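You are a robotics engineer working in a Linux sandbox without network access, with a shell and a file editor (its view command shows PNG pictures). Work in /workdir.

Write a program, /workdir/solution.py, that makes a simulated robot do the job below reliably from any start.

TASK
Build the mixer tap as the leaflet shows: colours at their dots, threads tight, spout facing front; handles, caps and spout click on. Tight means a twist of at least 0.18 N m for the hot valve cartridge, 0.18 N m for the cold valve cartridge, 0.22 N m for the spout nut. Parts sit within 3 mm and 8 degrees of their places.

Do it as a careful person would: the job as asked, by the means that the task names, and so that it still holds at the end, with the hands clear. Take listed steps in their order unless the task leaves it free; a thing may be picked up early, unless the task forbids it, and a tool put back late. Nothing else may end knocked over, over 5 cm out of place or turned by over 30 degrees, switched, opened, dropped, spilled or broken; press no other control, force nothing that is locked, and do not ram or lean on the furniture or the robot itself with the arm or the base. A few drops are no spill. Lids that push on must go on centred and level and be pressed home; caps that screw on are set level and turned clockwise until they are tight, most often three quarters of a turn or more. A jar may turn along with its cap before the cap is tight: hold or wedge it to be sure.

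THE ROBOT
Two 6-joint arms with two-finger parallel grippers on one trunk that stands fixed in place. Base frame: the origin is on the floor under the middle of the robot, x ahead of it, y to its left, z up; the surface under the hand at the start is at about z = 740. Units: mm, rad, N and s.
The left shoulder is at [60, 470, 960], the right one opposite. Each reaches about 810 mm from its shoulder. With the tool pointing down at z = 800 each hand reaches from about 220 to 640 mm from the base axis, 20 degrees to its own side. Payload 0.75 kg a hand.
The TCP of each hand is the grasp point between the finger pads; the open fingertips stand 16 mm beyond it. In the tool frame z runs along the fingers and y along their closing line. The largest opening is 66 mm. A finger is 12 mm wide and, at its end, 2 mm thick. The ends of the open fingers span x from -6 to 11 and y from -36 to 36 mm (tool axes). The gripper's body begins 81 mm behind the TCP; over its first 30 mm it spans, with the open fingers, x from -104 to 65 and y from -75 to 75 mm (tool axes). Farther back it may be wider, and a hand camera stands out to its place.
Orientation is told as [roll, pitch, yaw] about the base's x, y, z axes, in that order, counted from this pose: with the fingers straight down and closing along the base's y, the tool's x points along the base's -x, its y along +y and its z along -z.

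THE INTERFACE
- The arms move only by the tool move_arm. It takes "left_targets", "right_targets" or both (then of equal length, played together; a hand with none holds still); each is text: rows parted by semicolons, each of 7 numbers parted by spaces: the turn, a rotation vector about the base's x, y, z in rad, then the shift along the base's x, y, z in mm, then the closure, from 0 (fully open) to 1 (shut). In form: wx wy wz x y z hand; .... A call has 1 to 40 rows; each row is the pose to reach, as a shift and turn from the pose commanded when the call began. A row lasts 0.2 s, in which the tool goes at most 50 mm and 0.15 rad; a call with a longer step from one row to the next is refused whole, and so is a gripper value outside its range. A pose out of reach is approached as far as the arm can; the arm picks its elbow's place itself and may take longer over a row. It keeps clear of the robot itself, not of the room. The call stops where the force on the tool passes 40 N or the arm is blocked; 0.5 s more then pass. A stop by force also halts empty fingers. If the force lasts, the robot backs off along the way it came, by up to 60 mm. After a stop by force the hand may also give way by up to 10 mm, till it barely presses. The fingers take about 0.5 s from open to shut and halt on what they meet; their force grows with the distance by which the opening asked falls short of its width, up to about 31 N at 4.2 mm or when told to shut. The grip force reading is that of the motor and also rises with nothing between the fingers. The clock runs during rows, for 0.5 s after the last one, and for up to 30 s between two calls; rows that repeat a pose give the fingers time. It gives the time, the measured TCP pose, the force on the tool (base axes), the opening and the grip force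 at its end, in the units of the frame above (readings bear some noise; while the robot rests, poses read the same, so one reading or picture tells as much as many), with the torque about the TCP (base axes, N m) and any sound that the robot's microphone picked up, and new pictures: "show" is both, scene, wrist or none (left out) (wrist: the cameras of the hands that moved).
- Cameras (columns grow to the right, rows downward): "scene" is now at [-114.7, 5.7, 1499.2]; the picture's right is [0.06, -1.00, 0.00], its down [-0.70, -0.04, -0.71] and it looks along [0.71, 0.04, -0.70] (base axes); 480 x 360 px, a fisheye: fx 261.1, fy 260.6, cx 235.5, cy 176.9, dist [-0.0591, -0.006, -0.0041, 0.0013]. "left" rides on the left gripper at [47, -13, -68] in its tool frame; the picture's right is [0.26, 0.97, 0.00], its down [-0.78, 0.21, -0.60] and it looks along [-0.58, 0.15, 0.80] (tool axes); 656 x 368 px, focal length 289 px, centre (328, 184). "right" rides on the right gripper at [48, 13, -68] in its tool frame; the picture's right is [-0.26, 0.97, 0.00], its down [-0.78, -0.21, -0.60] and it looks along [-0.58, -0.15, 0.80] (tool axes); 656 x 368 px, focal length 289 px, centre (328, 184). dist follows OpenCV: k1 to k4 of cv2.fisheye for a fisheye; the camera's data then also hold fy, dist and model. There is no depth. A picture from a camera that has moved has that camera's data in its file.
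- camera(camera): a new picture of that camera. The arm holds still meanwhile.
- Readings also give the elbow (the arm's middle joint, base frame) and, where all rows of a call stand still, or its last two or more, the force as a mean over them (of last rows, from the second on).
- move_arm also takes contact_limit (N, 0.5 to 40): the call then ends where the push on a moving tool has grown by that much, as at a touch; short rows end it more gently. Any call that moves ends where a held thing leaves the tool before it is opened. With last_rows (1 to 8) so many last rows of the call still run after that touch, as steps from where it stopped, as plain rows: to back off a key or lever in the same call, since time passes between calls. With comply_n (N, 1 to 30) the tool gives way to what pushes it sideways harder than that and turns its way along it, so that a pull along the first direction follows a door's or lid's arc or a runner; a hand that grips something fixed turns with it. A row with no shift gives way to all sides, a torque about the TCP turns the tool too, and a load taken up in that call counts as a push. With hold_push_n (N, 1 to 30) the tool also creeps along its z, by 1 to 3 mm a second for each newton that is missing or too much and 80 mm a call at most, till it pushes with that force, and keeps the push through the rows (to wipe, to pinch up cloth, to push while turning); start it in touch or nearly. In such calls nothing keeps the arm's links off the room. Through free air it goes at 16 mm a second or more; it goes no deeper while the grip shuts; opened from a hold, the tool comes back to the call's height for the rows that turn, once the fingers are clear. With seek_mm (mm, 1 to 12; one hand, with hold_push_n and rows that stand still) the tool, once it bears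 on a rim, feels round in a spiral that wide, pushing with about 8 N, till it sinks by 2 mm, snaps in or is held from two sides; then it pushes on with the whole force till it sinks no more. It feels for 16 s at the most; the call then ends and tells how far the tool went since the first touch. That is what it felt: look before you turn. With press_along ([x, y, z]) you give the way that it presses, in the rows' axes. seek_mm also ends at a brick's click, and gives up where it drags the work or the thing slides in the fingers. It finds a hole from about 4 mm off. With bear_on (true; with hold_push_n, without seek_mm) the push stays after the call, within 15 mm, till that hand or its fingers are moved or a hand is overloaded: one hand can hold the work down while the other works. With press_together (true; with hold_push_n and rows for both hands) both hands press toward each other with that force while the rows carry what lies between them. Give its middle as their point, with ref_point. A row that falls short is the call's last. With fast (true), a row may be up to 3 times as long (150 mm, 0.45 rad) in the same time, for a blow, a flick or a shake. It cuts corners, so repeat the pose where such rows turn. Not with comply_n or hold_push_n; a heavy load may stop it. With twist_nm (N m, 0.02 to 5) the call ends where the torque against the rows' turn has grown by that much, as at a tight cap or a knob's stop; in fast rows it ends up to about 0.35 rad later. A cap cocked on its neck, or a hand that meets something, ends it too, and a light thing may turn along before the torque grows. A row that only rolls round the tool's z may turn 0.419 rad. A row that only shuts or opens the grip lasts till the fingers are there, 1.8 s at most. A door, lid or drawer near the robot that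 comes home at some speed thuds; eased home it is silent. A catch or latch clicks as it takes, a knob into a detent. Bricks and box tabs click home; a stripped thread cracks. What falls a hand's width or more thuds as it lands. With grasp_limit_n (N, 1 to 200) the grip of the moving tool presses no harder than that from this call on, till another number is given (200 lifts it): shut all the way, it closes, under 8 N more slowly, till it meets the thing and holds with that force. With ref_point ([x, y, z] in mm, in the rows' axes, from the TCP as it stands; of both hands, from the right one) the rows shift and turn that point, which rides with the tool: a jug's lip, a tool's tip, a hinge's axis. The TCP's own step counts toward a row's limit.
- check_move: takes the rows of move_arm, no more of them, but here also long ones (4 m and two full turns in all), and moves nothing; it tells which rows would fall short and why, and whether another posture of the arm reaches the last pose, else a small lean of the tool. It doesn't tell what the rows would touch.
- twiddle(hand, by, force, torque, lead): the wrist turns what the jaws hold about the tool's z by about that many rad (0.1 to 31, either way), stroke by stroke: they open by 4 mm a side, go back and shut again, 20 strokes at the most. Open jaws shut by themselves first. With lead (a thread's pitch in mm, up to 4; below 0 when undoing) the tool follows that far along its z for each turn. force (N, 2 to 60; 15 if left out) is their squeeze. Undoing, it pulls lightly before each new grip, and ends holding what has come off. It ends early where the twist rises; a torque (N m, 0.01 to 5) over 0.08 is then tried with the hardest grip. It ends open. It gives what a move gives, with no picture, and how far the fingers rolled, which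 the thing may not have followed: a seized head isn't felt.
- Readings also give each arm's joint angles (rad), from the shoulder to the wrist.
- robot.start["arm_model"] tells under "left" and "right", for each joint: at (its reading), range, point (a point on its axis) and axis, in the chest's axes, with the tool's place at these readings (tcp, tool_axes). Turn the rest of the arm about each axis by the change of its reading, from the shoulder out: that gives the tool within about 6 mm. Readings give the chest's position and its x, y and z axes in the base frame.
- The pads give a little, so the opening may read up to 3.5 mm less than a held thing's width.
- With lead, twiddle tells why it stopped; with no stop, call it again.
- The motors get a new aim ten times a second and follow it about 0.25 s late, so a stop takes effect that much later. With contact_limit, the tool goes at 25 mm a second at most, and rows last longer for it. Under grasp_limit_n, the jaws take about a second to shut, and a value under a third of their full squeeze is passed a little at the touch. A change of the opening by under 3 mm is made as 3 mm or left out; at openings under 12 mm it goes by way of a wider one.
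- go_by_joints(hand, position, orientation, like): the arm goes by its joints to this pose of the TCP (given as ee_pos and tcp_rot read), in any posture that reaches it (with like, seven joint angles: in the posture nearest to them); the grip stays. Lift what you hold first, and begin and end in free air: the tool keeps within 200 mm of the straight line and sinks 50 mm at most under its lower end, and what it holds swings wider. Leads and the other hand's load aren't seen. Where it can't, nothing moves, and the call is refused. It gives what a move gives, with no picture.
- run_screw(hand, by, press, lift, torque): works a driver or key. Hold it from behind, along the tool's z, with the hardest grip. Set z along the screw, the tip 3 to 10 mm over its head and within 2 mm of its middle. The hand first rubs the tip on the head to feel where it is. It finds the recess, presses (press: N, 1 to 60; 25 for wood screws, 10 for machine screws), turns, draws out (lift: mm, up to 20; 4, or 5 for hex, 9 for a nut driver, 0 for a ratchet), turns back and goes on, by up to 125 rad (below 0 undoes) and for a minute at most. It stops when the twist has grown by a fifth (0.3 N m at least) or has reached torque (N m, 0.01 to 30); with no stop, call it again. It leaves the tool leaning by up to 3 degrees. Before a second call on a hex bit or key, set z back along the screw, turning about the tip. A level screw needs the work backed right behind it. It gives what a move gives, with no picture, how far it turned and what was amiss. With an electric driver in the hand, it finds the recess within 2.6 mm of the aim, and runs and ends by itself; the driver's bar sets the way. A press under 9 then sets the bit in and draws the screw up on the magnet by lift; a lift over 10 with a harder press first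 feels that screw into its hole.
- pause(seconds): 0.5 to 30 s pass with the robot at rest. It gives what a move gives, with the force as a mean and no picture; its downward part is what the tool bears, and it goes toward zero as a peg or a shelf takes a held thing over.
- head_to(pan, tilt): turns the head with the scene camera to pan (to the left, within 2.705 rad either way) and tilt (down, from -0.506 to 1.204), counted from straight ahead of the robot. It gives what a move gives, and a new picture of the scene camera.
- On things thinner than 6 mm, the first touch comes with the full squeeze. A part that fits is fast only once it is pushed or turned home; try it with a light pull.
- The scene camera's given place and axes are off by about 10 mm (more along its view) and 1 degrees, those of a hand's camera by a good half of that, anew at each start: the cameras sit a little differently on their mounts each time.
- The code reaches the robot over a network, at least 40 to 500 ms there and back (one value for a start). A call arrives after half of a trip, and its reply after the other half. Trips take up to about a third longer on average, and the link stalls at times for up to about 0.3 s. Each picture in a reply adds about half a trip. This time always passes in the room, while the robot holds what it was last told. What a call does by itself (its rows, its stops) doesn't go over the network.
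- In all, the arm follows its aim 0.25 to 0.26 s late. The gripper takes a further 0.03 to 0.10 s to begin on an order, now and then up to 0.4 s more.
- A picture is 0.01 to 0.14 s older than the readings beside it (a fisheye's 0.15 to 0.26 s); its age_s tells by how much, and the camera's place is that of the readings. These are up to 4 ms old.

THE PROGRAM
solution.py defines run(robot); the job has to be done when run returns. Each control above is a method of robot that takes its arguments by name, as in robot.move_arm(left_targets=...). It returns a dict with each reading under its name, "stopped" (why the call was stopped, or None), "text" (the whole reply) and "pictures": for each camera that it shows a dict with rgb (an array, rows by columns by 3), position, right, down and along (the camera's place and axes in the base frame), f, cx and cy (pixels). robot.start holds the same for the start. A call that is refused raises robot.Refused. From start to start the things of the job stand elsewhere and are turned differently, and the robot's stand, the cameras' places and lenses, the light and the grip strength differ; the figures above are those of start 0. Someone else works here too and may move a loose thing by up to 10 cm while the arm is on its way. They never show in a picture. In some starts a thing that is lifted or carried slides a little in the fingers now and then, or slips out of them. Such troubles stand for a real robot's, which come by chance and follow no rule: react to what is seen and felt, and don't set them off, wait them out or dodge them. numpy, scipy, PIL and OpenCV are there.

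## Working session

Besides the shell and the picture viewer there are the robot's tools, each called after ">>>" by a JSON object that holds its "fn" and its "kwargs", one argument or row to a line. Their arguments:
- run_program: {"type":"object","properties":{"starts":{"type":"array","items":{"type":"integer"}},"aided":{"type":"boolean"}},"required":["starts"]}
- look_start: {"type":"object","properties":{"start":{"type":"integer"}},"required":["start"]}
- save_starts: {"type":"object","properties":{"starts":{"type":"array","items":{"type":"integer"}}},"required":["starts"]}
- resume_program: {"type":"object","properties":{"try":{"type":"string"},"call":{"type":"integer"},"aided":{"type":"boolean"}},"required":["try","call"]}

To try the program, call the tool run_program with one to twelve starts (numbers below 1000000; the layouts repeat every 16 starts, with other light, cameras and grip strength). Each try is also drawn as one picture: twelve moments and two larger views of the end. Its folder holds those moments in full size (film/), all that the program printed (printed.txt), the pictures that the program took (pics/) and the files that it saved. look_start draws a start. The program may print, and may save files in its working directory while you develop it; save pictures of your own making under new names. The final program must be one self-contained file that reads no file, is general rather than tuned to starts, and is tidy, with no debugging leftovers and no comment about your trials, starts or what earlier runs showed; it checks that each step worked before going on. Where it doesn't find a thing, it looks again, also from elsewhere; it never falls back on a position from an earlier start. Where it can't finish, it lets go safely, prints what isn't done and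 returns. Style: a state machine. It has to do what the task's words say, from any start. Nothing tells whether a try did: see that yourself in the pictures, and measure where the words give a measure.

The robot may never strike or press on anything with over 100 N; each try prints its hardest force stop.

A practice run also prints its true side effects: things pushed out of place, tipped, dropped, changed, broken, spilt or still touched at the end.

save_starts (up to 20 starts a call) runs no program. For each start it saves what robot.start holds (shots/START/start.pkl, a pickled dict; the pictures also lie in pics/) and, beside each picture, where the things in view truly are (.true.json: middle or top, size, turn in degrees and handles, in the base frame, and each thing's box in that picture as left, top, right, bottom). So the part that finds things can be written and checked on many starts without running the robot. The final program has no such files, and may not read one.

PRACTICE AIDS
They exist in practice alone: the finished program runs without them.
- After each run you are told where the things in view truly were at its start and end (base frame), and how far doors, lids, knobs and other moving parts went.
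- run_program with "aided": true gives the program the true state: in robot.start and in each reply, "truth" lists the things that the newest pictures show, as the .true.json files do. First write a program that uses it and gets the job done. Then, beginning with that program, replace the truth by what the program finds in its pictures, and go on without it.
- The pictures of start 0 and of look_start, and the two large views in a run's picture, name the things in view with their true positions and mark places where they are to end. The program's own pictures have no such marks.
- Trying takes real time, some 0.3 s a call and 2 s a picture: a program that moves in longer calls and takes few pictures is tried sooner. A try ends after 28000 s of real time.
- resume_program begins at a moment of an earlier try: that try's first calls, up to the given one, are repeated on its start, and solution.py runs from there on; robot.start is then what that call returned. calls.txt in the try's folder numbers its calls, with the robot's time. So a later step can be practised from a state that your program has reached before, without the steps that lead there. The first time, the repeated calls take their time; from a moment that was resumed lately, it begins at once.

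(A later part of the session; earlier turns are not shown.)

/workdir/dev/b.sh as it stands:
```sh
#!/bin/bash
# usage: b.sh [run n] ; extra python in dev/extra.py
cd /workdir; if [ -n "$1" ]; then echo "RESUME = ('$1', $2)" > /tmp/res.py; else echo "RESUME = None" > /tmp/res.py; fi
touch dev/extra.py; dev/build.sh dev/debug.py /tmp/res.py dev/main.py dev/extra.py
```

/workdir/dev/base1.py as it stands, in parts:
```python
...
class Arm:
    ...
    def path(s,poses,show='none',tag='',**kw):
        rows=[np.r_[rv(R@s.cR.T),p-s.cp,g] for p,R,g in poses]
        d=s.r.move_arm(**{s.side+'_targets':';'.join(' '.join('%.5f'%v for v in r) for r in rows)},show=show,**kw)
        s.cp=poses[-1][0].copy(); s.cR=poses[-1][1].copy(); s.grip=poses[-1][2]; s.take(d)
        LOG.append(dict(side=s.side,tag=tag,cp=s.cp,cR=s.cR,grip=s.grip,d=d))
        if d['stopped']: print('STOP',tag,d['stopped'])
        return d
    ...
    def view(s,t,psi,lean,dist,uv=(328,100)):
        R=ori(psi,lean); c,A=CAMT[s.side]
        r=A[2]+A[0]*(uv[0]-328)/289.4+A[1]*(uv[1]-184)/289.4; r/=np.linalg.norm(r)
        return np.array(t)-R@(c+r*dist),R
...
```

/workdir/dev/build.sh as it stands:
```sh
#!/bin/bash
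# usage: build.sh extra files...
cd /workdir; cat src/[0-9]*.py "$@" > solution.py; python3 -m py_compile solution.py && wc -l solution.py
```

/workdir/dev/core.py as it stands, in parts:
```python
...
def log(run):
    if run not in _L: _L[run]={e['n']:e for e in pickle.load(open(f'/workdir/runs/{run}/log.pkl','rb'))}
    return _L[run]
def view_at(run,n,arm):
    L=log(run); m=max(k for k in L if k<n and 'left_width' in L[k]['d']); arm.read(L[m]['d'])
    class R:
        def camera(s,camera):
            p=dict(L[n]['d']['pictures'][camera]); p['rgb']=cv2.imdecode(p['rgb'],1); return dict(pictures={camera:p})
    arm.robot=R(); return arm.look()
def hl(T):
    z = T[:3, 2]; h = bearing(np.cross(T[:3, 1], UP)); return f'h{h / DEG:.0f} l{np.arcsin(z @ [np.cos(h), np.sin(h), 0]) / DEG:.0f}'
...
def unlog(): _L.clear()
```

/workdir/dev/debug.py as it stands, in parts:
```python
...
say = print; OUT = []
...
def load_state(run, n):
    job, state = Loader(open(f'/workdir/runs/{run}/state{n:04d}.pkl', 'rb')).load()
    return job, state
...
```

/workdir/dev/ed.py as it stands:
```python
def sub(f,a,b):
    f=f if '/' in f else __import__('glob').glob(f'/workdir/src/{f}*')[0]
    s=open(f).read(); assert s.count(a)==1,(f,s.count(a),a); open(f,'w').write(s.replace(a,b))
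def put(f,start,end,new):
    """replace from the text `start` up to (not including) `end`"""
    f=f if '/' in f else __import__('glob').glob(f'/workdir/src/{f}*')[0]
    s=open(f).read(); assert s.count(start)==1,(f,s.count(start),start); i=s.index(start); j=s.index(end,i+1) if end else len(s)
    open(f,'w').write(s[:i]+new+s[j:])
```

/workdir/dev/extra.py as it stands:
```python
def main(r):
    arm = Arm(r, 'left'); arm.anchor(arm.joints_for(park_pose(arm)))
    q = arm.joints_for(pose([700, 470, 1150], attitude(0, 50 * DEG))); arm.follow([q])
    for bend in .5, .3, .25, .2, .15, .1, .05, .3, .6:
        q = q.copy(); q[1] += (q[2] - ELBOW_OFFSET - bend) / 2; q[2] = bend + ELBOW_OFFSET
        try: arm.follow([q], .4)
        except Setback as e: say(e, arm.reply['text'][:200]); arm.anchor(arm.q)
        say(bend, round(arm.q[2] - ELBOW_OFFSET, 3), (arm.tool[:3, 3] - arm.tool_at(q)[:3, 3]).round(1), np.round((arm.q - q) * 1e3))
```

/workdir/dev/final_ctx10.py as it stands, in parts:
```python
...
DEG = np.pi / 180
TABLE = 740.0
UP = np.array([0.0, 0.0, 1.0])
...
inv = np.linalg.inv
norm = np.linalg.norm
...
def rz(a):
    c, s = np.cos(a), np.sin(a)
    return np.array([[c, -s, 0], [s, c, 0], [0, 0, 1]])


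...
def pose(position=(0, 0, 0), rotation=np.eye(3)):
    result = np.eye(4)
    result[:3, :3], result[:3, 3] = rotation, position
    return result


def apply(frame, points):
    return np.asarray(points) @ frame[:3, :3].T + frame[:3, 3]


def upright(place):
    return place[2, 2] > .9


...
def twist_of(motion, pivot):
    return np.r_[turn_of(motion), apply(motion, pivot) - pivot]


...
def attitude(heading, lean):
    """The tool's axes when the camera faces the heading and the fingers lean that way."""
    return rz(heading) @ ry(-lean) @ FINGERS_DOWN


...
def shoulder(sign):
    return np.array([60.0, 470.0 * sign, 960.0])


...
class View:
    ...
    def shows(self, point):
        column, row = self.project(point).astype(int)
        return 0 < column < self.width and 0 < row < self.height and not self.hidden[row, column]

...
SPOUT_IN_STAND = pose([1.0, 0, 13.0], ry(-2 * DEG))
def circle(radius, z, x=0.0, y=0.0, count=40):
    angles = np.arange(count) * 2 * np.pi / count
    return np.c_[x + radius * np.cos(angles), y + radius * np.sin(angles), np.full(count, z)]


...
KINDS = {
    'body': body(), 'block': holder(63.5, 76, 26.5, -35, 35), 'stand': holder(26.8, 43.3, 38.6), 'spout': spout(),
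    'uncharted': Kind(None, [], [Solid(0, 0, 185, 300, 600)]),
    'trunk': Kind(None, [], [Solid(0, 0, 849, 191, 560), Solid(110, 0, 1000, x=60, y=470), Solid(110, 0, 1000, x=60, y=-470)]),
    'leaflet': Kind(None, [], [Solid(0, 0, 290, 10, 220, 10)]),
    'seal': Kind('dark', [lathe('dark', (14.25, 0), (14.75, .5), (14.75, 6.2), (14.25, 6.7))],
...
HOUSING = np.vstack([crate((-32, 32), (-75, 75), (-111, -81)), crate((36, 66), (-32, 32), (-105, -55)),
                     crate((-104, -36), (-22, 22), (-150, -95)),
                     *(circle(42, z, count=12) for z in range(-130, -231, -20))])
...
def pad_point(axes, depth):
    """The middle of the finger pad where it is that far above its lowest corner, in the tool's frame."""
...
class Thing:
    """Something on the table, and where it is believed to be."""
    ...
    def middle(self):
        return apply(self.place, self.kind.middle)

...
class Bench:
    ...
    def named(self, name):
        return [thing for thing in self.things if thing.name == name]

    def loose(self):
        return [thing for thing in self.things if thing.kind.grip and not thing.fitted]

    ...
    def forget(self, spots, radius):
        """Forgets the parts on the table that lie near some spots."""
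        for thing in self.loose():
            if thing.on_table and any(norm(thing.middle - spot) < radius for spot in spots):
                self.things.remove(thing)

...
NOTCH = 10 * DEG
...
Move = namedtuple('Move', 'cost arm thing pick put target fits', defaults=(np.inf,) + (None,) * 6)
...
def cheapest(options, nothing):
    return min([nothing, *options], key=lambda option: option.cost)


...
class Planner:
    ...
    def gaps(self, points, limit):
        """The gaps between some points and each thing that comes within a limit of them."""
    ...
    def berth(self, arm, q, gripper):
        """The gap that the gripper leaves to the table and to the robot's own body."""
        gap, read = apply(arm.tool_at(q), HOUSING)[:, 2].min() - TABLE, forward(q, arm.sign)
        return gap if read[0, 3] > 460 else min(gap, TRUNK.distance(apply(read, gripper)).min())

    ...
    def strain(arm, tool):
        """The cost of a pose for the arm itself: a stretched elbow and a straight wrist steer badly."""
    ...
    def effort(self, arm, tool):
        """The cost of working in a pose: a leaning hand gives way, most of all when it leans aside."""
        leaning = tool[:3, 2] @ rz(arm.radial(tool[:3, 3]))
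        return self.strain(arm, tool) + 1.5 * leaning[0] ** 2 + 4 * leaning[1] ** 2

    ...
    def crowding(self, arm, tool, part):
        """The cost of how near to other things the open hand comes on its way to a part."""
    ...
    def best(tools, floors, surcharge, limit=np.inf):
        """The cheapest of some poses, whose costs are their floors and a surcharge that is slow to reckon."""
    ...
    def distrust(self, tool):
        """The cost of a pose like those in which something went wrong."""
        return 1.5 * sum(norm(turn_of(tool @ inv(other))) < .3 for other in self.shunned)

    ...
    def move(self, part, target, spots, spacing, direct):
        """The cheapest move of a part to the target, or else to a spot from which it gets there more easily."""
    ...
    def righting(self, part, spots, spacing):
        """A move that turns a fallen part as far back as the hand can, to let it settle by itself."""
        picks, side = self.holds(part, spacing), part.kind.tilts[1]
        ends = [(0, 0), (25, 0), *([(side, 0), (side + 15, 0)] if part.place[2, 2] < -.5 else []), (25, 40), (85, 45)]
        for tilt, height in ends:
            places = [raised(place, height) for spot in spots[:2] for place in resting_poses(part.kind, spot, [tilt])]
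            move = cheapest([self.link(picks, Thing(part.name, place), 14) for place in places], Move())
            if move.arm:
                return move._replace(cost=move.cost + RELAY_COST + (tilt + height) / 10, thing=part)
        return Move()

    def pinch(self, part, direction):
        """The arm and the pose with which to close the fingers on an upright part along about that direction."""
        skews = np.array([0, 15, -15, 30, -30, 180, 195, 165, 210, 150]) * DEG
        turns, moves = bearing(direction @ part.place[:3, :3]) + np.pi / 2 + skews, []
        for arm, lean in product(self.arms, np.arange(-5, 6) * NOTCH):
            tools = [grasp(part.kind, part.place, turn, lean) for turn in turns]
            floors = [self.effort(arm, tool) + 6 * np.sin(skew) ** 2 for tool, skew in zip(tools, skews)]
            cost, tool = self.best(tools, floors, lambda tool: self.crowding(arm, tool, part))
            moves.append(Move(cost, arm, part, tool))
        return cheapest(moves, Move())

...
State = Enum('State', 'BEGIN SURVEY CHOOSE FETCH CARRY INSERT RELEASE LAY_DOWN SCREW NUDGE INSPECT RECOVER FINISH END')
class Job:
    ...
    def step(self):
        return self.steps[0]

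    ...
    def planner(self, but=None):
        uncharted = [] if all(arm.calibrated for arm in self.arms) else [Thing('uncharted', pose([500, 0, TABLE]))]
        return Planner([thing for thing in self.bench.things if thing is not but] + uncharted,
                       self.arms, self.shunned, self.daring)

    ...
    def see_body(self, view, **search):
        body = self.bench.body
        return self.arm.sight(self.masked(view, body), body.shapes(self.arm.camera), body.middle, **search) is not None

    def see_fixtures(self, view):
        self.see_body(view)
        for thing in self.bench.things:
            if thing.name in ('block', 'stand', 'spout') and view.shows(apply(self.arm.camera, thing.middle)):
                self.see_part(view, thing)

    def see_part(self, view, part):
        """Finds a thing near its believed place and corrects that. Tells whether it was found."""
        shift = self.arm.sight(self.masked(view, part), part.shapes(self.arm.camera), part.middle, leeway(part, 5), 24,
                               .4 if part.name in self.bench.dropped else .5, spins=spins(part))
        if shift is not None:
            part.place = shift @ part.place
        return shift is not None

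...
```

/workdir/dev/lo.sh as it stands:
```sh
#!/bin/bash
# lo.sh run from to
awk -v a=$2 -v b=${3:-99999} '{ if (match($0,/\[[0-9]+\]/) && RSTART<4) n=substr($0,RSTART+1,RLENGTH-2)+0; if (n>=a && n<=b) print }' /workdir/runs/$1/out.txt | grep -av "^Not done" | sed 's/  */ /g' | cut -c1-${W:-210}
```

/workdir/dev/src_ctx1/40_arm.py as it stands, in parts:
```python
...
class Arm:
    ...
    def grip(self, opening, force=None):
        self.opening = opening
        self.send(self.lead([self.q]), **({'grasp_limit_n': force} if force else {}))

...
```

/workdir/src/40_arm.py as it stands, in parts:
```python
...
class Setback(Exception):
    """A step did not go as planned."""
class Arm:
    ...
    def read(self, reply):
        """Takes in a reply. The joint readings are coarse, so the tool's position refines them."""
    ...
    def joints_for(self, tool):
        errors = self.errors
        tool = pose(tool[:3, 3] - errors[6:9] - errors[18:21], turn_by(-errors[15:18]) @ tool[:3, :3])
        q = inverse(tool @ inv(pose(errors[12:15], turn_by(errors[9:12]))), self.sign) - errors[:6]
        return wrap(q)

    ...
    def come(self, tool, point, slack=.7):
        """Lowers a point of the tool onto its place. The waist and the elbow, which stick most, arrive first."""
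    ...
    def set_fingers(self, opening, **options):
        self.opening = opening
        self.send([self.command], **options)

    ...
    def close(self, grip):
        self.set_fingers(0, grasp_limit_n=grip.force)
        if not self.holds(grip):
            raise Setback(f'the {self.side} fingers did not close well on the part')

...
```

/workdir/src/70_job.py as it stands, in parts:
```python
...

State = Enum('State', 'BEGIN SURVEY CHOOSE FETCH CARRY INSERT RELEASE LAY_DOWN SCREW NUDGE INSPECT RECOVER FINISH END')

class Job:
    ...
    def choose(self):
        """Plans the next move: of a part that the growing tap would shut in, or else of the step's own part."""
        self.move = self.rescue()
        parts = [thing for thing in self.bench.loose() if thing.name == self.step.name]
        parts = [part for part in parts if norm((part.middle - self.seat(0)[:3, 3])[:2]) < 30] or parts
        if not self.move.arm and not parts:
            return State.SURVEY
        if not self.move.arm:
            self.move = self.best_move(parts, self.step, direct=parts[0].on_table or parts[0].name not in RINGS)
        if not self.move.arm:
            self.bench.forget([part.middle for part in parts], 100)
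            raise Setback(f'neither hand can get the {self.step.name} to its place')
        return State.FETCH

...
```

```bash
cd /workdir; python3 - <<'E'
exec(open('dev/ed.py').read())
sub('60', '''    def pinch(self, part, direction):''', '''    def tug(self, part):
        """A move that pinches a part however it lies, if need be short of its middle, and pulls it into the open."""
        centre, moves = apply(part.place, part.kind.corners).mean(0), []
        depth = np.clip(centre[2] - TABLE - 1.5, 2, 6)
        for arm, short in product(self.arms, np.array([0, .2, .35, .45]) * part.kind.grip.width):
            radial = arm.radial(centre)
            spot = np.r_[(centre - short * rz(radial)[:, 0])[:2], max(centre[2], TABLE + 1.5 + depth)]
            attitudes = [attitude(radial + turn * NOTCH, lean * DEG) for turn in range(36) for lean in range(-52, 53, 4)]
            tools = [pose(spot - axes @ pad_point(axes, depth), axes) for axes in attitudes]
            floors = [self.effort(arm, tool) + self.distrust(tool) + short for tool in tools]
            cost, pick = self.best(tools, floors, lambda tool: self.crowding(arm, tool, part))
            for shift in circle(50, 0, count=12) if pick is not None else ():
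                way = [pose(shift * share) for share in (.3, .6, 1)]
                if all(self.crowding(arm, slide @ pick, Thing(part.name, slide @ part.place)) < np.inf for slide in way):
                    room = self.gaps(centre[None] + shift, 80).min()
                    reach = norm(centre + shift - shoulder(arm.sign))
                    moves.append(Move(cost + (reach - 3 * room) / 50, arm, part, pick, way[-1] @ pick))
        return cheapest(moves, Move())

    def pinch(self, part, direction):''')
E
cat > dev/t97.py <<'E'
exec(open('/workdir/dev/core.py').read())
for run in sys.argv[1:]:
    txt=open(f'/workdir/runs/{run}/out.txt').read().split('\n'); import re
    ns=[int(re.match(r'\[(\d+)\]',txt[i-1]).group(1)) for i,l in enumerate(txt) if l.startswith('CHOOSE: neither') and re.match(r'\[(\d+)\]',txt[i-1])]
    for n in ns[:1]+ns[-1:]:
        job,st=load_state(run,n)
        for part in [p for p in job.bench.loose() if p.name==job.step.name]:
            say(run,n,st,part.name,part.middle.round(),'axis',part.place[:3,2].round(2),[norm((part.middle-shoulder(a.sign)-a.errors[6:9])[:2]).round() for a in job.arms])
            for job.daring in 0,2:
                t=time.time(); m=job.planner(part).tug(part)
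                if m.arm:
                    c=apply(part.place, part.kind.corners).mean(0)
                    say('  ',job.daring,m.arm.side,round(m.cost,1),hl(m.pick),'radial',round(m.arm.radial(c)/DEG),'part in tool',apply(inv(m.pick),c).round(1),'shift',(m.put-m.pick)[:3,3].round(),round(time.time()-t,1))
                else: say('  none',round(time.time()-t,1))
E
grep -l "CHOOSE: neither" runs/06[012]*/out.txt runs/05[5-9]*/out.txt; python3 dev/t97.py $(grep -l "CHOOSE: neither" runs/06[012]*/out.txt | cut -d/ -f2 | grep -v t91)
```

```text
runs/061_start77/out.txt
runs/061_start78/out.txt
runs/061_start80/out.txt
runs/061_start82/out.txt
runs/061_start83/out.txt
runs/062_start89/out.txt
runs/062_start91/out.txt
runs/062_start95/out.txt
061_start77 525 choose gland ring [693.  64. 744.] axis [0. 0. 1.] [np.float64(748.0), np.float64(822.0)]
  none 0.9
  none 1.0
061_start77 611 choose gland ring [693.  64. 744.] axis [ 0. -0.  1.] [np.float64(748.0), np.float64(822.0)]
  none 0.9
  none 0.9
061_start78 704 choose gland ring [ 746. -242.  757.] axis [ 0.3  -0.94 -0.13] [np.float64(1017.0), np.float64(733.0)]
  none 3.5
  none 3.4
061_start78 870 choose gland ring [ 747. -243.  757.] axis [ 0.29 -0.95 -0.12] [np.float64(1018.0), np.float64(733.0)]
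  none 3.4
  none 3.5
061_start80 885 choose spout [727.  86. 752.] axis [-0.45  0.89 -0.07] [np.float64(764.0), np.float64(850.0)]
  none 0.9
  none 1.0
061_start80 900 choose spout [724.  71. 752.] axis [-0.13  0.99 -0.04] [np.float64(770.0), np.float64(839.0)]
  none 1.0
  none 0.9
061_start82 1179 choose spout [577.  -0. 752.] axis [-0.18 -0.98  0.03] [np.float64(708.0), np.float64(688.0)]
  none 1.5
  none 1.3
061_start82 1543 choose spout [577.  -0. 752.] axis [-0.18 -0.98  0.03] [np.float64(708.0), np.float64(688.0)]
  none 1.3
  none 1.3
061_start83 796 choose red handle [642. 117. 761.] axis [-0.13 -0.81  0.57] [np.float64(663.0), np.float64(815.0)]
  none 2.1
   2 left 21.2 h-11 l20 radial -31 part in tool [-4.  -3.  14.1] shift [-25.  43.   0.] 2.9
061_start83 877 choose red handle [643. 117. 761.] axis [-0.13 -0.8   0.58] [np.float64(664.0), np.float64(815.0)]
  none 2.3
   2 left 23.3 h-1 l24 radial -31 part in tool [-3.1 -4.4 14.5] shift [ 0. 50.  0.] 2.3
062_start89 506 choose nut [694.  94. 762.] axis [-0.07 -1.   -0.  ] [np.float64(735.0), np.float64(832.0)]
   0 left 15.4 h-30 l48 radial -30 part in tool [ 5.5  0.  10.2] shift [-25. -43.   0.] 2.0
   2 left 15.2 h-30 l48 radial -30 part in tool [ 5.5  0.  10.2] shift [-25. -43.   0.] 2.4
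062_start89 952 choose shroud [806. 408. 759.] axis [ 0.18  0.97 -0.16] [np.float64(740.0), np.float64(1135.0)]
  none 1.4
  none 1.2
062_start95 500 choose nut [667. -69. 762.] axis [-0.98 -0.19 -0.09] [np.float64(843.0), np.float64(740.0)]
   0 right 28.5 h33 l44 radial 33 part in tool [-5.9  0.  21.5] shift [-50.   0.   0.] 1.5
   2 right 28.4 h33 l44 radial 33 part in tool [-5.9  0.  21.5] shift [-50.   0.   0.] 1.8
062_start95 673 choose nut [668. -68. 762.] axis [-0.98 -0.17 -0.1 ] [np.float64(844.0), np.float64(742.0)]
   0 right 30.0 h-147 l-44 radial 33 part in tool [11.7 -0.  20.4] shift [-25. -43.   0.] 1.4
   2 right 28.6 h43 l48 radial 33 part in tool [-4.6 -2.7 21.5] shift [-50.   0.   0.] 1.7
```

```bash
cd /workdir; cat > dev/t98.py <<'E'
exec(open('/workdir/dev/core.py').read())
job,st=load_state('061_start77',525); arm=job.arms[0]; part=job.bench.named('gland ring')[0]; P=job.planner(part)
centre=part.middle; radial=arm.radial(centre); depth=2
say(arm.errors[:6]/DEG, arm.errors[6:9])
for short in 10,15,20,25,30:
    spot=np.r_[(centre-short*rz(radial)[:,0])[:2],TABLE+3.5]; ok=[]
    for turn in range(36):
        for lean in range(-60,61,1):
            axes=attitude(radial+turn*NOTCH,lean*DEG); tool=pose(spot-axes@pad_point(axes,depth),axes)
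            if P.strain(arm,tool)<np.inf: ok.append((round(P.berth(arm,arm.joints_for(tool),HOUSING),1),turn*10,lean,round(P.crowding(arm,tool,part),1)))
    say(short,[tuple(map(float,o)) for o in sorted(ok)[::-1][:4]])
E
python3 dev/t98.py
```

```text
[-0.68 -0.08  0.5   2.44  0.71 -0.02] [6.58 2.52 0.63]
10 []
15 []
20 [(6.2, 0.0, 48.0, inf), (4.6, 0.0, 49.0, inf), (3.0, 350.0, 50.0, inf), (1.4, 350.0, 51.0, inf)]
25 [(11.0, 0.0, 45.0, inf), (9.4, 350.0, 46.0, inf), (9.4, 0.0, 46.0, inf), (7.8, 350.0, 47.0, inf)]
30 [(15.7, 0.0, 42.0, inf), (15.4, 190.0, -42.0, inf), (15.4, 170.0, -42.0, inf), (14.1, 350.0, 43.0, inf)]
```

```bash
cd /workdir; python3 - <<'E'
exec(open('dev/ed.py').read())
put('60','    def tug(self, part):','    def pinch(self','''    def tug(self, part):
        """A move that pinches a part however it lies, if need be short of its middle, and pulls it into the open."""
        middle, moves = part.middle, []
        depth = np.clip(middle[2] - TABLE - 1.5, 2, 6)
        for arm, short in product(self.arms, np.array([0, .2, .35, .45]) * part.kind.grip.width):
            spot, radial = middle - short * rz(arm.radial(middle))[:, 0], arm.radial(middle)
            attitudes = [attitude(radial + turn * NOTCH, lean * DEG) for turn in range(36) for lean in range(-48, 49, 4)]
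            tools = [pose(spot - axes @ pad_point(axes, depth), axes) for axes in attitudes]
            floors = [self.effort(arm, tool) + self.distrust(tool) + short for tool in tools]
            cost, pick = self.best(tools, floors, lambda tool: self.crowding(arm, tool, part))
            for shift in circle(50, 0, count=12) if cost < np.inf else ():
                way = [pose(shift * share) for share in (.3, .6, 1)]
                if all(self.crowding(arm, slide @ pick, Thing(part.name, slide @ part.place)) < np.inf for slide in way):
                    room, reach = self.gaps(middle[None] + shift, 60).min(), norm(middle + shift - shoulder(arm.sign))
                    moves.append(Move(cost + (reach - 3 * room) / 50, arm, part, pick, way[-1] @ pick))
        return cheapest(moves, Move())

''')
sub('60','''        ends = [(0, 0), (25, 0), *([(side, 0), (side + 15, 0)] if part.place[2, 2] < -.5 else []), (25, 40), (85, 45)]
        for tilt, height in ends:
''','''        ends = [(0, 0), (25, 0), *([(side, 0), (side + 15, 0)] if part.place[2, 2] < -.5 else [])]
        if self.gaps(part.middle[None], 70).min() < 70 and norm((part.middle - spots[0])[:2]) > 40:
            ends.append((np.arccos(part.place[2, 2]) / DEG, 0))
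        for tilt, height in ends + [(25, 40), (85, 45)]:
''')
sub('70',"FETCH CARRY INSERT RELEASE LAY_DOWN SCREW","FETCH TUG CARRY INSERT RELEASE LAY_DOWN SCREW")
sub('70','''        if not self.move.arm:
            self.bench.forget([part.middle''','''        for self.daring in () if self.move.arm or not self.setbacks else (0, 2):
            self.move = cheapest([self.planner(part).tug(part) for part in parts if part.on_table], Move())
            if self.move.arm:
                break
        if not self.move.arm:
            self.bench.forget([part.middle''')
E
sed -n '/def choose/,/def carry/p' src/70_job.py
```

```text
    def choose(self):
        """Plans the next move: of a part that the growing tap would shut in, or else of the step's own part."""
        self.move = self.rescue()
        parts = [thing for thing in self.bench.loose() if thing.name == self.step.name]
        parts = [part for part in parts if norm((part.middle - self.seat(0)[:3, 3])[:2]) < 30] or parts
        if not self.move.arm and not parts:
            return State.SURVEY
        if not self.move.arm:
            self.move = self.best_move(parts, self.step, direct=parts[0].on_table or parts[0].name not in RINGS)
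        for self.daring in () if self.move.arm or not self.setbacks else (0, 2):
            self.move = cheapest([self.planner(part).tug(part) for part in parts if part.on_table], Move())
            if self.move.arm:
                break
        if not self.move.arm:
            self.bench.forget([part.middle for part in parts], 100)
            raise Setback(f'neither hand can get the {self.step.name} to its place')
        return State.FETCH

    def fetch(self):
        arm, part, pick = self.move.arm, self.move.thing, self.move.pick
        self.use(arm)
        arm.opening = self.planner(part).opening(pick, part)
        self.travel(self.approach(pick))
        view, believed, planned = arm.look(), part.place, self.planner(part).crowding(arm, pick, part)
        self.see_fixtures(view)
        if not self.see_part(view, part):
            if not self.fast:
                self.bench.things.remove(part)
            raise Setback(f'the {part.name} is not where it was')
        shift = twist_of(part.place @ inv(believed), part.middle)
        pick = part.place @ inv(believed) @ pick
        if norm(shift[3:]) > 6 or norm(shift[:3]) > 12 * DEG or self.planner(part).crowding(arm, pick, part) > planned + 2.5:
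            return State.CHOOSE
        arm.come(pick, apply(inv(pick), part.middle))
        arm.close(part.kind.grip)
        self.gripped, arm.snapped = Thing(part.name, inv(arm.tool) @ part.place), False
        self.gripped.place[1, 3] -= self.gripped.middle[1]
        self.held, self.origin, self.daring, self.misses = self.gripped, part.place, 0, 0
        self.bench.things.remove(part)
        if self.fast or part.name == 'spout' and upright(part.place):
            tilt = np.r_[np.cross(part.place[:3, 2], UP), 0, 0, 0]
            arm.draw(displacement(tilt, apply(part.place, 15 * UP)) @ arm.tool, self.tip, 32)
        self.placed, self.fast = None, False
        arm.glide(raised(arm.tool, 25))
        return State.CARRY if self.move.fits else State.LAY_DOWN

    def carry(self):
```

```bash
cd /workdir; python3 - <<'E'
exec(open('dev/ed.py').read())
sub('60','''        if self.gaps(part.middle[None], 70).min() < 70 and norm((part.middle - spots[0])[:2]) > 40:
''','''        if all(norm((part.middle - spot)[:2]) > 40 for spot in spots[:2]):
''')
put('70','        for self.daring in () if self.move.arm','        if not self.move.arm:\n            self.bench.forget','''        if not self.move.arm and self.setbacks:
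            self.daring = 2
            self.move = cheapest([self.planner(part).tug(part) for part in parts if part.on_table], Move())
''')
put('70','        self.see_fixtures(view)\n        if not self.see_part(view, part):','        self.gripped, arm.snapped','''        lodged = self.fast or part.name == 'spout' and upright(part.place)
        self.see_fixtures(view)
        self.misses += 1
        if not self.see_part(view, part):
            if part.on_table or self.misses > 2 and not lodged:
                self.bench.things.remove(part)
            raise Setback(f'the {part.name} is not where it was')
        shift = twist_of(part.place @ inv(believed), part.middle)
        pick = part.place @ inv(believed) @ pick
        crowded = self.planner(part).crowding(arm, pick, part) > planned + 2.5
        if norm(shift[3:]) > 6 or norm(shift[:3]) > 12 * DEG or crowded:
            if self.misses > 6:
                raise Setback(f'the views of the {part.name} disagree')
            return State.CHOOSE
        arm.come(pick, apply(inv(pick), part.middle))
        if self.move.target is None:
            return State.TUG
        arm.close(part.kind.grip)
''')
sub('70',"        if self.fast or part.name == 'spout' and upright(part.place):\n            tilt","        if lodged:\n            tilt")
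sub('70','''    def carry(self):
''','''    def tug(self):
        """Pulls a part that no hand can take as it lies a little way into the open, to be looked for anew."""
        arm, part = self.arm, self.move.thing
        self.bench.things.remove(part)
        self.bench.dropped.add(part.name)
        self.setbacks += 1
        arm.set_fingers(0, grasp_limit_n=10)
        arm.come(self.move.put @ inv(self.move.pick) @ arm.tool, apply(inv(arm.tool), part.middle), 2)
        return State.RECOVER

    def carry(self):
''')
sub('70','''            if thing.name in ('block', 'stand', 'spout') and view.shows(apply(self.arm.camera, thing.middle)):
                self.see_part(view, thing)
''','''            if thing.name in ('block', 'stand') and view.shows(apply(self.arm.camera, thing.middle)):
                self.see_part(view, thing)
        in_stand = self.bench.named('stand')[0].place @ SPOUT_IN_STAND
        for spout in self.bench.named('spout'):
            if upright(spout.place) and norm(spout.place - in_stand) < 40:
                spout.place = in_stand
''')
E
cat > dev/t99.py <<'E'
exec(open('/workdir/dev/core.py').read())
import re
R=[]
for d in sorted(glob.glob('/workdir/runs/05[39]_*')+glob.glob('/workdir/runs/062_*'))[int(sys.argv[1])::2]:
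    run=os.path.basename(d); txt=open(d+'/out.txt').read()
    for m in list(re.finditer(r'\[(\d+)\] t=\d+ FETCH spout',txt))[:1]:
        n=int(m.group(1)); L=log(run); k=min(k for k in L if k>n and L[k]['name']=='camera')
        job,st=load_state(run,n); job.__dict__.setdefault('daring',0); job.bench.__dict__.setdefault('dropped',set())
        if job.move.thing.name!='spout' or st!='fetch':
            pass
        job.arm=[a for a in job.arms if a.side==L[k]['kw']['camera']][0]; view=view_at(run,k,job.arm)
        sp=job.bench.named('spout')[0]; bel=sp.place.copy()
        import copy as cp; j2=cp.deepcopy(job,{id(job.arm.robot):None,**{id(K):K for K in KINDS.values()}})
        job.see_fixtures(view); anch=sp.place.copy(); ok=job.see_part(view,sp)
        s2=j2.bench.named('spout')[0]; j2.see_body(view)
        for t in j2.bench.things:
            if t.name in('block','stand','spout') and view.shows(apply(j2.arm.camera,t.middle)): j2.see_part(view,t)
        ok2=j2.see_part(view,s2)
        a=inv(job.arm.tool)@sp.place; b=inv(j2.arm.tool)@s2.place; tw=twist_of(a@inv(b),apply(b,95*UP))
        say(run,ok,ok2,'anchor->fit',(apply(sp.place,95*UP)-apply(anch,95*UP)).round(1),'old bel->fit',(apply(sp.place,95*UP)-apply(bel,95*UP)).round(1),'new-old',(tw[:3]/DEG).round(1),tw[3:].round(1))
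    unlog()
E
python3 dev/t99.py 0 > /tmp/a.txt & python3 dev/t99.py 1; wait; cat /tmp/a.txt
```

```text
053_start45 True True anchor->fit [-0.4 -0.4 -1.6] old bel->fit [-6.1  7.5 -1.9] new-old [-0.   0.1  0. ] [ 0.1  0.1 -0.1]
053_start47 True True anchor->fit [-1.  -0.2 -0.6] old bel->fit [-2.1 -1.9 -0.2] new-old [ 0.1 -0.1  0.1] [-0.1  0.  -0.1]
053_start49 True True anchor->fit [-1.   0.2 -0.6] old bel->fit [-0.9  3.1  0. ] new-old [0. 0. 0.] [ 0.   0.  -0.1]
053_start51 True True anchor->fit [-1.   0.1 -0.4] old bel->fit [-1.6  6.3 -1. ] new-old [ 0.1 -0.   0.1] [-0.1 -0.   0. ]
053_start53 True True anchor->fit [-0.1  0.4 -0.9] old bel->fit [-4.4  4.7 -1.4] new-old [0. 0. 0.] [ 0.   0.  -0.1]
053_start55 True True anchor->fit [ 0.1 -0.1 -2.2] old bel->fit [-4.   4.4 -2.2] new-old [-0.1  0.1 -0.1] [ 0.2  0.1 -0.4]
059_start59 True True anchor->fit [-0.1 -0.3 -1.2] old bel->fit [ 0.7  0.3 -0.8] new-old [-0.  0. -0.] [ 0.   0.  -0.1]
059_start68 True True anchor->fit [ 0.3  0.4 -1.5] old bel->fit [-7.3  7.3 -1.4] new-old [ 0.  0. -0.] [ 0.   0.  -0.1]
059_start70 True True anchor->fit [ 0.   0.1 -2.6] old bel->fit [-3.   3.1 -3. ] new-old [-0.   0.1 -0.1] [ 0.2  0.1 -0.4]
059_start72 True True anchor->fit [-0.4 -0.4 -1.2] old bel->fit [ 0.2  0.1 -0.5] new-old [-0.  0.  0.] [ 0.   0.  -0.1]
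059_start74 True True anchor->fit [-0.1 -0.3 -1.7] old bel->fit [-0.2  0.9 -1.2] new-old [-0.   0.1  0. ] [ 0.1  0.1 -0.2]
059_start76 True True anchor->fit [-0.7 -0.3 -2. ] old bel->fit [-9.5  9.7 -2.1] new-old [-0.   0.1  0. ] [ 0.1  0.1 -0.2]
062_start90 True True anchor->fit [-0.3 -0.4 -1.4] old bel->fit [-3.8  6.  -0.6] new-old [0.  0.1 0. ] [ 0.   0.1 -0.1]
062_start92 True True anchor->fit [-0.1 -0.3 -1.8] old bel->fit [-3.3  1.4 -1.4] new-old [-0.  0.  0.] [ 0.1  0.  -0.1]
062_start94 True True anchor->fit [-0.5  0.1 -1.9] old bel->fit [-2.6  3.7 -1.1] new-old [-0.   0.1 -0. ] [ 0.1  0.1 -0.2]
062_start96 True True anchor->fit [ 0.1 -0.2 -1.9] old bel->fit [-0.4 13.9 -2.1] new-old [-0.  0. -0.] [ 0.1  0.  -0.1]
053_start42 True True anchor->fit [-0.2 -0.4 -1.5] old bel->fit [-0.5  0.8 -0.3] new-old [0. 0. 0.] [ 0.   0.  -0.1]
053_start46 True True anchor->fit [-0.5  0.6 -1.7] old bel->fit [-2.   4.7 -1.3] new-old [0.  0.1 0. ] [ 0.1  0.1 -0.3]
053_start48 True True anchor->fit [ 0.   0.1 -1.4] old bel->fit [-5.9  7.1 -0.5] new-old [-0.1  0.1 -0.1] [ 0.1  0.1 -0.2]
053_start50 True True anchor->fit [-0.3  0.1 -1.9] old bel->fit [-4.2  4.6 -2.2] new-old [-0.   0.1 -0. ] [ 0.1  0.  -0.1]
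053_start52 True True anchor->fit [-0.1 -0.6 -0.8] old bel->fit [-6.8  8.2 -0.6] new-old [ 0.  0. -0.] [ 0.   0.  -0.1]
053_start54 True True anchor->fit [ 0.4  0.1 -2.5] old bel->fit [-2.3 12.2 -1.9] new-old [3.3 1.  2.8] [-1.1 -1.4  2.6]
059_start58 True True anchor->fit [-0.   0.2 -1.3] old bel->fit [ 0.8  1.4 -1.2] new-old [-0.  0. -0.] [ 0.1  0.  -0.1]
059_start64 True True anchor->fit [-0.4 -0.9 -1.6] old bel->fit [-5.4  3.2 -0.7] new-old [ 0.   0.1 -0. ] [ 0.1  0.1 -0.2]
059_start69 True True anchor->fit [-0.5  0.  -1.4] old bel->fit [-6.7  5.  -0.9] new-old [-0.  0.  0.] [ 0.   0.1 -0.1]
059_start71 True True anchor->fit [-0.1  0.1 -2.1] old bel->fit [-1.4 11.3 -2.4] new-old [-0.   0.1 -0. ] [ 0.1  0.1 -0.3]
059_start73 True True anchor->fit [-0.7  0.  -0.5] old bel->fit [-1.9  1.3 -0. ] new-old [0. 0. 0.] [-0.  0. -0.]
059_start75 True True anchor->fit [-0.5 -0.3 -0.8] old bel->fit [ 0.5  2.8 -0.5] new-old [-0.  0. -0.] [ 0.   0.  -0.1]
062_start89 True True anchor->fit [ 0.6  4.2 -0.8] old bel->fit [ 0.3 13.7 -0.4] new-old [ 0.3 -0.6 -0. ] [-0.5  0.  -0.1]
062_start93 True False anchor->fit [-0.1 -0.1 -1.4] old bel->fit [-0.9 14.9 -1.4] new-old [ 6.   1.7 -5.3] [ 8.  -5.6 11.6]
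062_start95 True True anchor->fit [-0.9 -0.2 -0.3] old bel->fit [-3.7  8.8 -0.7] new-old [0. 0. 0.] [-0.  0. -0.]
```

```bash
cd /workdir; cat > dev/x_res.py <<'E'
CAP[0] = 900
_main = main
def main(r):
    global RESUME
    RESUME = min(CASES, key=lambda c: abs(c[2] - r.start['clock']))[:2]
    first = []
    def stop(job, name):
        first.append(len(job.steps))
        return len(job.steps) < first[0] or name == 'screw'
    STOP[0] = stop
    _main(r)
E
cat > dev/cases.py <<'E'
exec(open('/workdir/dev/core.py').read())
C=[]
for a in sys.argv[1:]:
    run,n=a.split(':'); L=log(run); n=int(n); C.append((run,n,[L[k]['d']['clock'] for k in sorted(L) if k<=n and 'clock' in L[k]['d']][-1])); unlog()
open('/workdir/dev/extra.py','w').write(f'CASES = {C}\n'+open('/workdir/dev/x_res.py').read()); say(C)
E
python3 dev/cases.py 062_start89:506 062_start95:500 061_start83:796; dev/b.sh; dev/lo.sh 062_start89 500 507 | tail -5;  dev/lo.sh 062_start95 495 501 | tail -5; dev/lo.sh 061_start83 790 797 | tail -5
```

```text
[('062_start89', 506, 1117.1), ('062_start95', 500, 1068.3), ('061_start83', 796, 1538.6)]
2028 solution.py
 [506] fit see_body 0.90 80 r[0. 0. 0.] t[ 0. 0.4 -0.2]
 [506] found [('nut', [694.0, 94.0, 762.0])] 0.9
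[506] t=1117 CHOOSE nut
CHOOSE: neither hand can get the nut to its place
[506] t=1117 RECOVER nut
 [500] fit see_body 0.00 0 r[0. 0. 0.] t[0. 0. 0.]
 [500] found [('nut', [667.0, -69.0, 762.0])] 1.0
[500] t=1068 CHOOSE nut
CHOOSE: neither hand can get the nut to its place
[500] t=1068 RECOVER nut
 [796] fit see_body 1.00 34 r[-0. -0.1 -0. ] t[ 0.5 0.1 -0.1]
 [796] found [('red handle', [642.0, 117.0, 761.0])] 4.4
[796] t=1539 CHOOSE red handle
CHOOSE: neither hand can get the red handle to its place
[796] t=1539 RECOVER red handle
```

>>> {"fn": "resume_program", "kwargs": {
  "try": "062_start89",
  "call": 506,
  "aided": true
}}

```text
start 89: the program crashed; ended at 1118 s after 0 calls; force stops 0; side effects: none; picture: runs/064_start89/film.png
truly, at the start (base frame, mm): chrome shroud middle [626.0, -31.0, 759.0], turned -50.0 degrees; valve seal middle [635.0, 113.0, 743.0], turned 175.0 degrees; chrome shroud middle [499.0, -105.0, 759.0], turned -11.0 degrees; spout nut middle [572.0, 158.0, 750.0], turned -62.0 degrees; swan neck spout middle [539.0, -210.0, 835.0], turned -90.0 degrees; hot valve cartridge middle [392.0, 56.0, 753.0], turned -130.0 degrees; cold valve cartridge middle [537.0, 473.0, 753.0], turned -122.0 degrees; hot cross handle middle [411.0, 365.0, 755.0], turned 150.0 degrees; cold cross handle middle [369.0, -135.0, 755.0], turned 55.0 degrees; hot index cap middle [333.0, 341.0, 746.0], turned -170.0 degrees
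truly, at the end (base frame, mm): valve seal middle [490.0, 176.0, 790.0], turned 1.0 degrees; chrome shroud middle [626.0, -31.0, 759.0], turned -50.0 degrees; chrome shroud middle [499.0, -105.0, 759.0], turned -11.0 degrees; spout nut middle [687.0, 80.0, 762.0], turned 176.0 degrees; swan neck spout middle [539.0, -210.0, 835.0], turned -90.0 degrees; hot valve cartridge middle [490.0, 176.0, 809.0], turned -3.0 degrees; cold valve cartridge middle [490.0, 24.0, 809.0], turned -174.0 degrees; hot cross handle middle [411.0, 365.0, 755.0], turned 150.0 degrees; cold cross handle middle [369.0, -135.0, 755.0], turned 55.0 degrees; leaflet middle [798.0, 184.0, 873.0], turned -85.0 degrees
left ['nut', 'shroud', 'shroud', 'red handle', 'blue handle', 'red cap', 'blue cap', 'spout'] clock 0
real 1 cpu 2 calls 506
Traceback (most recent call last):
  File "solution.py", line 1960, in run
    try: main(r)
         ~~~~^^^
  File "solution.py", line 2028, in main
    _main(r)
    ~~~~~^^^
  File "solution.py", line 2015, in main
    try: job.run(state)
         ~~~~~~~^^^^^^^
  File "solution.py", line 1432, in run
    state = getattr(self, state.name.lower())()
  File "solution.py", line 1982, in g
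    m = self.move; print(f'    plan {m.arm.side} {m.cost:.1f} at {m.thing.middle.round()} pick {hl(m.pick)} put {hl(m.put)} to {m.target[:3, 3].round()} cpu {time.process_time() - t:.1f}')
                                                                                                                                ~~~~~~~~^^^^^^^
TypeError: 'NoneType' object is not subscriptable
```

>>> {"fn": "resume_program", "kwargs": {
  "try": "062_start95",
  "call": 500,
  "aided": true
}}

```text
start 95: the program crashed; ended at 1069 s after 0 calls; force stops 0; side effects: none; picture: runs/065_start95/film.png
truly, at the start (base frame, mm): valve seal middle [378.0, 36.0, 743.0], turned 108.0 degrees; chrome shroud middle [298.0, 95.0, 759.0], turned 149.0 degrees; chrome shroud middle [391.0, -33.0, 759.0], turned -132.0 degrees; nylon gland ring middle [570.0, -210.0, 743.0], turned 58.0 degrees; spout nut middle [585.0, -118.0, 750.0], turned -178.0 degrees; swan neck spout middle [539.0, -310.0, 835.0], turned -90.0 degrees; hot valve cartridge middle [307.0, 248.0, 753.0], turned -75.0 degrees; cold valve cartridge middle [574.0, 36.0, 753.0], turned -152.0 degrees; hot cross handle middle [611.0, 197.0, 755.0], turned 134.0 degrees; cold cross handle middle [322.0, -141.0, 755.0], turned 75.0 degrees; hot index cap middle [598.0, 277.0, 746.0], turned -13.0 degrees; cold index cap middle [637.0, -226.0, 746.0], turned -115.0 degrees
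truly, at the end (base frame, mm): valve seal middle [490.0, 76.0, 790.0], turned 119.0 degrees; chrome shroud middle [298.0, 95.0, 759.0], turned 149.0 degrees; chrome shroud middle [391.0, -33.0, 759.0], turned -132.0 degrees; nylon gland ring middle [490.0, 1.0, 801.0], turned 118.0 degrees; spout nut middle [693.0, -83.0, 761.0], turned -17.0 degrees; swan neck spout middle [539.0, -310.0, 835.0], turned -90.0 degrees; hot valve cartridge middle [490.0, 76.0, 809.0], turned 84.0 degrees; cold valve cartridge middle [490.0, -76.0, 809.0], turned -80.0 degrees; hot cross handle middle [611.0, 197.0, 755.0], turned 134.0 degrees; cold cross handle middle [322.0, -141.0, 755.0], turned 75.0 degrees; hot index cap middle [598.0, 277.0, 746.0], turned -13.0 degrees; leaflet middle [792.0, -13.0, 873.0], turned -83.0 degrees
left ['nut', 'shroud', 'shroud', 'red handle', 'blue handle', 'red cap', 'blue cap', 'spout'] clock 0
real 2 cpu 3 calls 500
Traceback (most recent call last):
  File "solution.py", line 1960, in run
    try: main(r)
         ~~~~^^^
  File "solution.py", line 2028, in main
    _main(r)
    ~~~~~^^^
  File "solution.py", line 2015, in main
    try: job.run(state)
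         ~~~~~~~^^^^^^^
  File "solution.py", line 1432, in run
    state = getattr(self, state.name.lower())()
  File "solution.py", line 1982, in g
    m = self.move; print(f'    plan {m.arm.side} {m.cost:.1f} at {m.thing.middle.round()} pick {hl(m.pick)} put {hl(m.put)} to {m.target[:3, 3].round()} cpu {time.process_time() - t:.1f}')
                                                                                                                                ~~~~~~~~^^^^^^^
TypeError: 'NoneType' object is not subscriptable
```

>>> {"fn": "resume_program", "kwargs": {
  "try": "061_start83",
  "call": 796,
  "aided": true
}}

```text
start 83: the program crashed; ended at 1539 s after 0 calls; force stops 0; side effects: none; picture: runs/066_start83/film.png
truly, at the start (base frame, mm): valve seal middle [289.0, 185.0, 743.0], turned 174.0 degrees; chrome shroud middle [312.0, 5.0, 759.0], turned -98.0 degrees; valve seal middle [393.0, 41.0, 743.0], turned 17.0 degrees; chrome shroud middle [427.0, -182.0, 759.0], turned -141.0 degrees; nylon gland ring middle [419.0, 288.0, 743.0], turned -18.0 degrees; spout nut middle [367.0, 149.0, 750.0], turned -75.0 degrees; swan neck spout middle [539.0, -260.0, 835.0], turned -90.0 degrees; hot valve cartridge middle [595.0, 383.0, 753.0], turned 85.0 degrees; cold valve cartridge middle [577.0, 21.0, 753.0], turned 3.0 degrees; hot cross handle middle [624.0, 150.0, 755.0], turned -142.0 degrees; cold cross handle middle [287.0, -266.0, 755.0], turned -20.0 degrees; hot index cap middle [627.0, 225.0, 746.0], turned -112.0 degrees; cold index cap middle [527.0, -165.0, 746.0], turned 125.0 degrees
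truly, at the end (base frame, mm): chrome shroud middle [490.0, 125.0, 801.0], turned -82.0 degrees; chrome shroud middle [490.0, -25.0, 801.0], turned 27.0 degrees; spout nut middle [490.0, 50.0, 798.0], turned 134.0 degrees; swan neck spout middle [539.0, -260.0, 835.0], turned -90.0 degrees; hot cross handle middle [620.0, 128.0, 758.0], turned -159.0 degrees; cold cross handle middle [287.0, -266.0, 755.0], turned -20.0 degrees; hot index cap middle [627.0, 225.0, 746.0], turned -112.0 degrees; leaflet middle [802.0, 159.0, 873.0], turned -95.0 degrees
left ['red handle', 'blue handle', 'red cap', 'blue cap', 'spout'] clock 0
real 1 cpu 2 calls 796
Traceback (most recent call last):
  File "solution.py", line 1960, in run
    try: main(r)
         ~~~~^^^
  File "solution.py", line 2028, in main
    _main(r)
    ~~~~~^^^
  File "solution.py", line 2015, in main
    try: job.run(state)
         ~~~~~~~^^^^^^^
  File "solution.py", line 1432, in run
    state = getattr(self, state.name.lower())()
  File "solution.py", line 1982, in g
    m = self.move; print(f'    plan {m.arm.side} {m.cost:.1f} at {m.thing.middle.round()} pick {hl(m.pick)} put {hl(m.put)} to {m.target[:3, 3].round()} cpu {time.process_time() - t:.1f}')
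                                                                                                                                ~~~~~~~~^^^^^^^
TypeError: 'NoneType' object is not subscriptable
```

```bash
cd /workdir; sed -i 's/to {m.target\[:3, 3\].round()}/to {(m.put if m.target is None else m.target)[:3, 3].round()}{" TUG" * (m.target is None)}/' dev/main.py; dev/b.sh; python3 -c "import ast;ast.parse(open('/workdir/solution.py').read())"
```

```text
2028 solution.py
```

>>> {"fn": "resume_program", "kwargs": {
  "try": "062_start89",
  "call": 506,
  "aided": true
}}

```text
start 89: the program ran to its end; ended at 1485 s after 143 calls; force stops 0; side effects: none; picture: runs/067_start89/film.png
truly, at the start (base frame, mm): chrome shroud middle [626.0, -31.0, 759.0], turned -50.0 degrees; valve seal middle [635.0, 113.0, 743.0], turned 175.0 degrees; chrome shroud middle [499.0, -105.0, 759.0], turned -11.0 degrees; spout nut middle [572.0, 158.0, 750.0], turned -62.0 degrees; swan neck spout middle [539.0, -210.0, 835.0], turned -90.0 degrees; hot valve cartridge middle [392.0, 56.0, 753.0], turned -130.0 degrees; cold valve cartridge middle [537.0, 473.0, 753.0], turned -122.0 degrees; hot cross handle middle [411.0, 365.0, 755.0], turned 150.0 degrees; cold cross handle middle [369.0, -135.0, 755.0], turned 55.0 degrees; hot index cap middle [333.0, 341.0, 746.0], turned -170.0 degrees
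truly, at the end (base frame, mm): chrome shroud middle [626.0, -31.0, 759.0], turned -50.0 degrees; valve seal middle [490.0, 24.0, 790.0], turned -147.0 degrees; chrome shroud middle [499.0, -105.0, 759.0], turned -11.0 degrees; nylon gland ring middle [490.0, 99.0, 801.0], turned 35.0 degrees; spout nut middle [490.0, 100.0, 804.0], turned -115.0 degrees; swan neck spout middle [539.0, -210.0, 835.0], turned -90.0 degrees; hot valve cartridge middle [490.0, 176.0, 809.0], turned -3.0 degrees; cold valve cartridge middle [490.0, 24.0, 809.0], turned -174.0 degrees; hot cross handle middle [411.0, 365.0, 755.0], turned 150.0 degrees; cold cross handle middle [369.0, -135.0, 755.0], turned 55.0 degrees
left ['nut', 'shroud', 'shroud', 'red handle', 'blue handle', 'red cap', 'blue cap', 'spout'] clock 1485
real 209 cpu 38 calls 649
```

>>> {"fn": "resume_program", "kwargs": {
  "try": "062_start95",
  "call": 500,
  "aided": true
}}

```text
start 95: the program ran to its end; ended at 1436 s after 98 calls; force stops 0; side effects: none; picture: runs/068_start95/film.png
truly, at the start (base frame, mm): valve seal middle [378.0, 36.0, 743.0], turned 108.0 degrees; chrome shroud middle [298.0, 95.0, 759.0], turned 149.0 degrees; chrome shroud middle [391.0, -33.0, 759.0], turned -132.0 degrees; nylon gland ring middle [570.0, -210.0, 743.0], turned 58.0 degrees; spout nut middle [585.0, -118.0, 750.0], turned -178.0 degrees; swan neck spout middle [539.0, -310.0, 835.0], turned -90.0 degrees; hot valve cartridge middle [307.0, 248.0, 753.0], turned -75.0 degrees; cold valve cartridge middle [574.0, 36.0, 753.0], turned -152.0 degrees; hot cross handle middle [611.0, 197.0, 755.0], turned 134.0 degrees; cold cross handle middle [322.0, -141.0, 755.0], turned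 75.0 degrees; hot index cap middle [598.0, 277.0, 746.0], turned -13.0 degrees; cold index cap middle [637.0, -226.0, 746.0], turned -115.0 degrees
truly, at the end (base frame, mm): chrome shroud middle [298.0, 95.0, 759.0], turned 149.0 degrees; chrome shroud middle [391.0, -33.0, 759.0], turned -132.0 degrees; spout nut middle [674.0, -44.0, 751.0], turned -11.0 degrees; swan neck spout middle [539.0, -310.0, 835.0], turned -90.0 degrees; hot valve cartridge middle [490.0, 76.0, 809.0], turned 84.0 degrees; cold valve cartridge middle [490.0, -76.0, 809.0], turned -80.0 degrees; hot cross handle middle [611.0, 197.0, 755.0], turned 134.0 degrees; cold cross handle middle [322.0, -141.0, 755.0], turned 75.0 degrees
left ['nut', 'shroud', 'shroud', 'red handle', 'blue handle', 'red cap', 'blue cap', 'spout'] clock 1436
real 233 cpu 63 calls 598
```

>>> {"fn": "resume_program", "kwargs": {
  "try": "061_start83",
  "call": 796,
  "aided": true
}}

```text
start 83: the program ran to its end; ended at 1744 s after 82 calls; force stops 0; side effects: none; picture: runs/069_start83/film.png
truly, at the start (base frame, mm): valve seal middle [289.0, 185.0, 743.0], turned 174.0 degrees; chrome shroud middle [312.0, 5.0, 759.0], turned -98.0 degrees; valve seal middle [393.0, 41.0, 743.0], turned 17.0 degrees; chrome shroud middle [427.0, -182.0, 759.0], turned -141.0 degrees; nylon gland ring middle [419.0, 288.0, 743.0], turned -18.0 degrees; spout nut middle [367.0, 149.0, 750.0], turned -75.0 degrees; swan neck spout middle [539.0, -260.0, 835.0], turned -90.0 degrees; hot valve cartridge middle [595.0, 383.0, 753.0], turned 85.0 degrees; cold valve cartridge middle [577.0, 21.0, 753.0], turned 3.0 degrees; hot cross handle middle [624.0, 150.0, 755.0], turned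 -142.0 degrees; cold cross handle middle [287.0, -266.0, 755.0], turned -20.0 degrees; hot index cap middle [627.0, 225.0, 746.0], turned -112.0 degrees; cold index cap middle [527.0, -165.0, 746.0], turned 125.0 degrees
truly, at the end (base frame, mm): chrome shroud middle [490.0, 125.0, 801.0], turned -82.0 degrees; chrome shroud middle [490.0, -25.0, 801.0], turned 27.0 degrees; nylon gland ring middle [490.0, 50.0, 801.0], turned 121.0 degrees; spout nut middle [490.0, 50.0, 798.0], turned 134.0 degrees; swan neck spout middle [539.0, -260.0, 835.0], turned -90.0 degrees; cold valve cartridge middle [490.0, -26.0, 809.0], turned 144.0 degrees; hot cross handle middle [490.0, 126.0, 841.0], turned -90.0 degrees; cold cross handle middle [287.0, -266.0, 755.0], turned -20.0 degrees; cold index cap middle [527.0, -165.0, 746.0], turned 125.0 degrees
left ['blue handle', 'red cap', 'blue cap', 'spout'] clock 1744
real 155 cpu 30 calls 878
```

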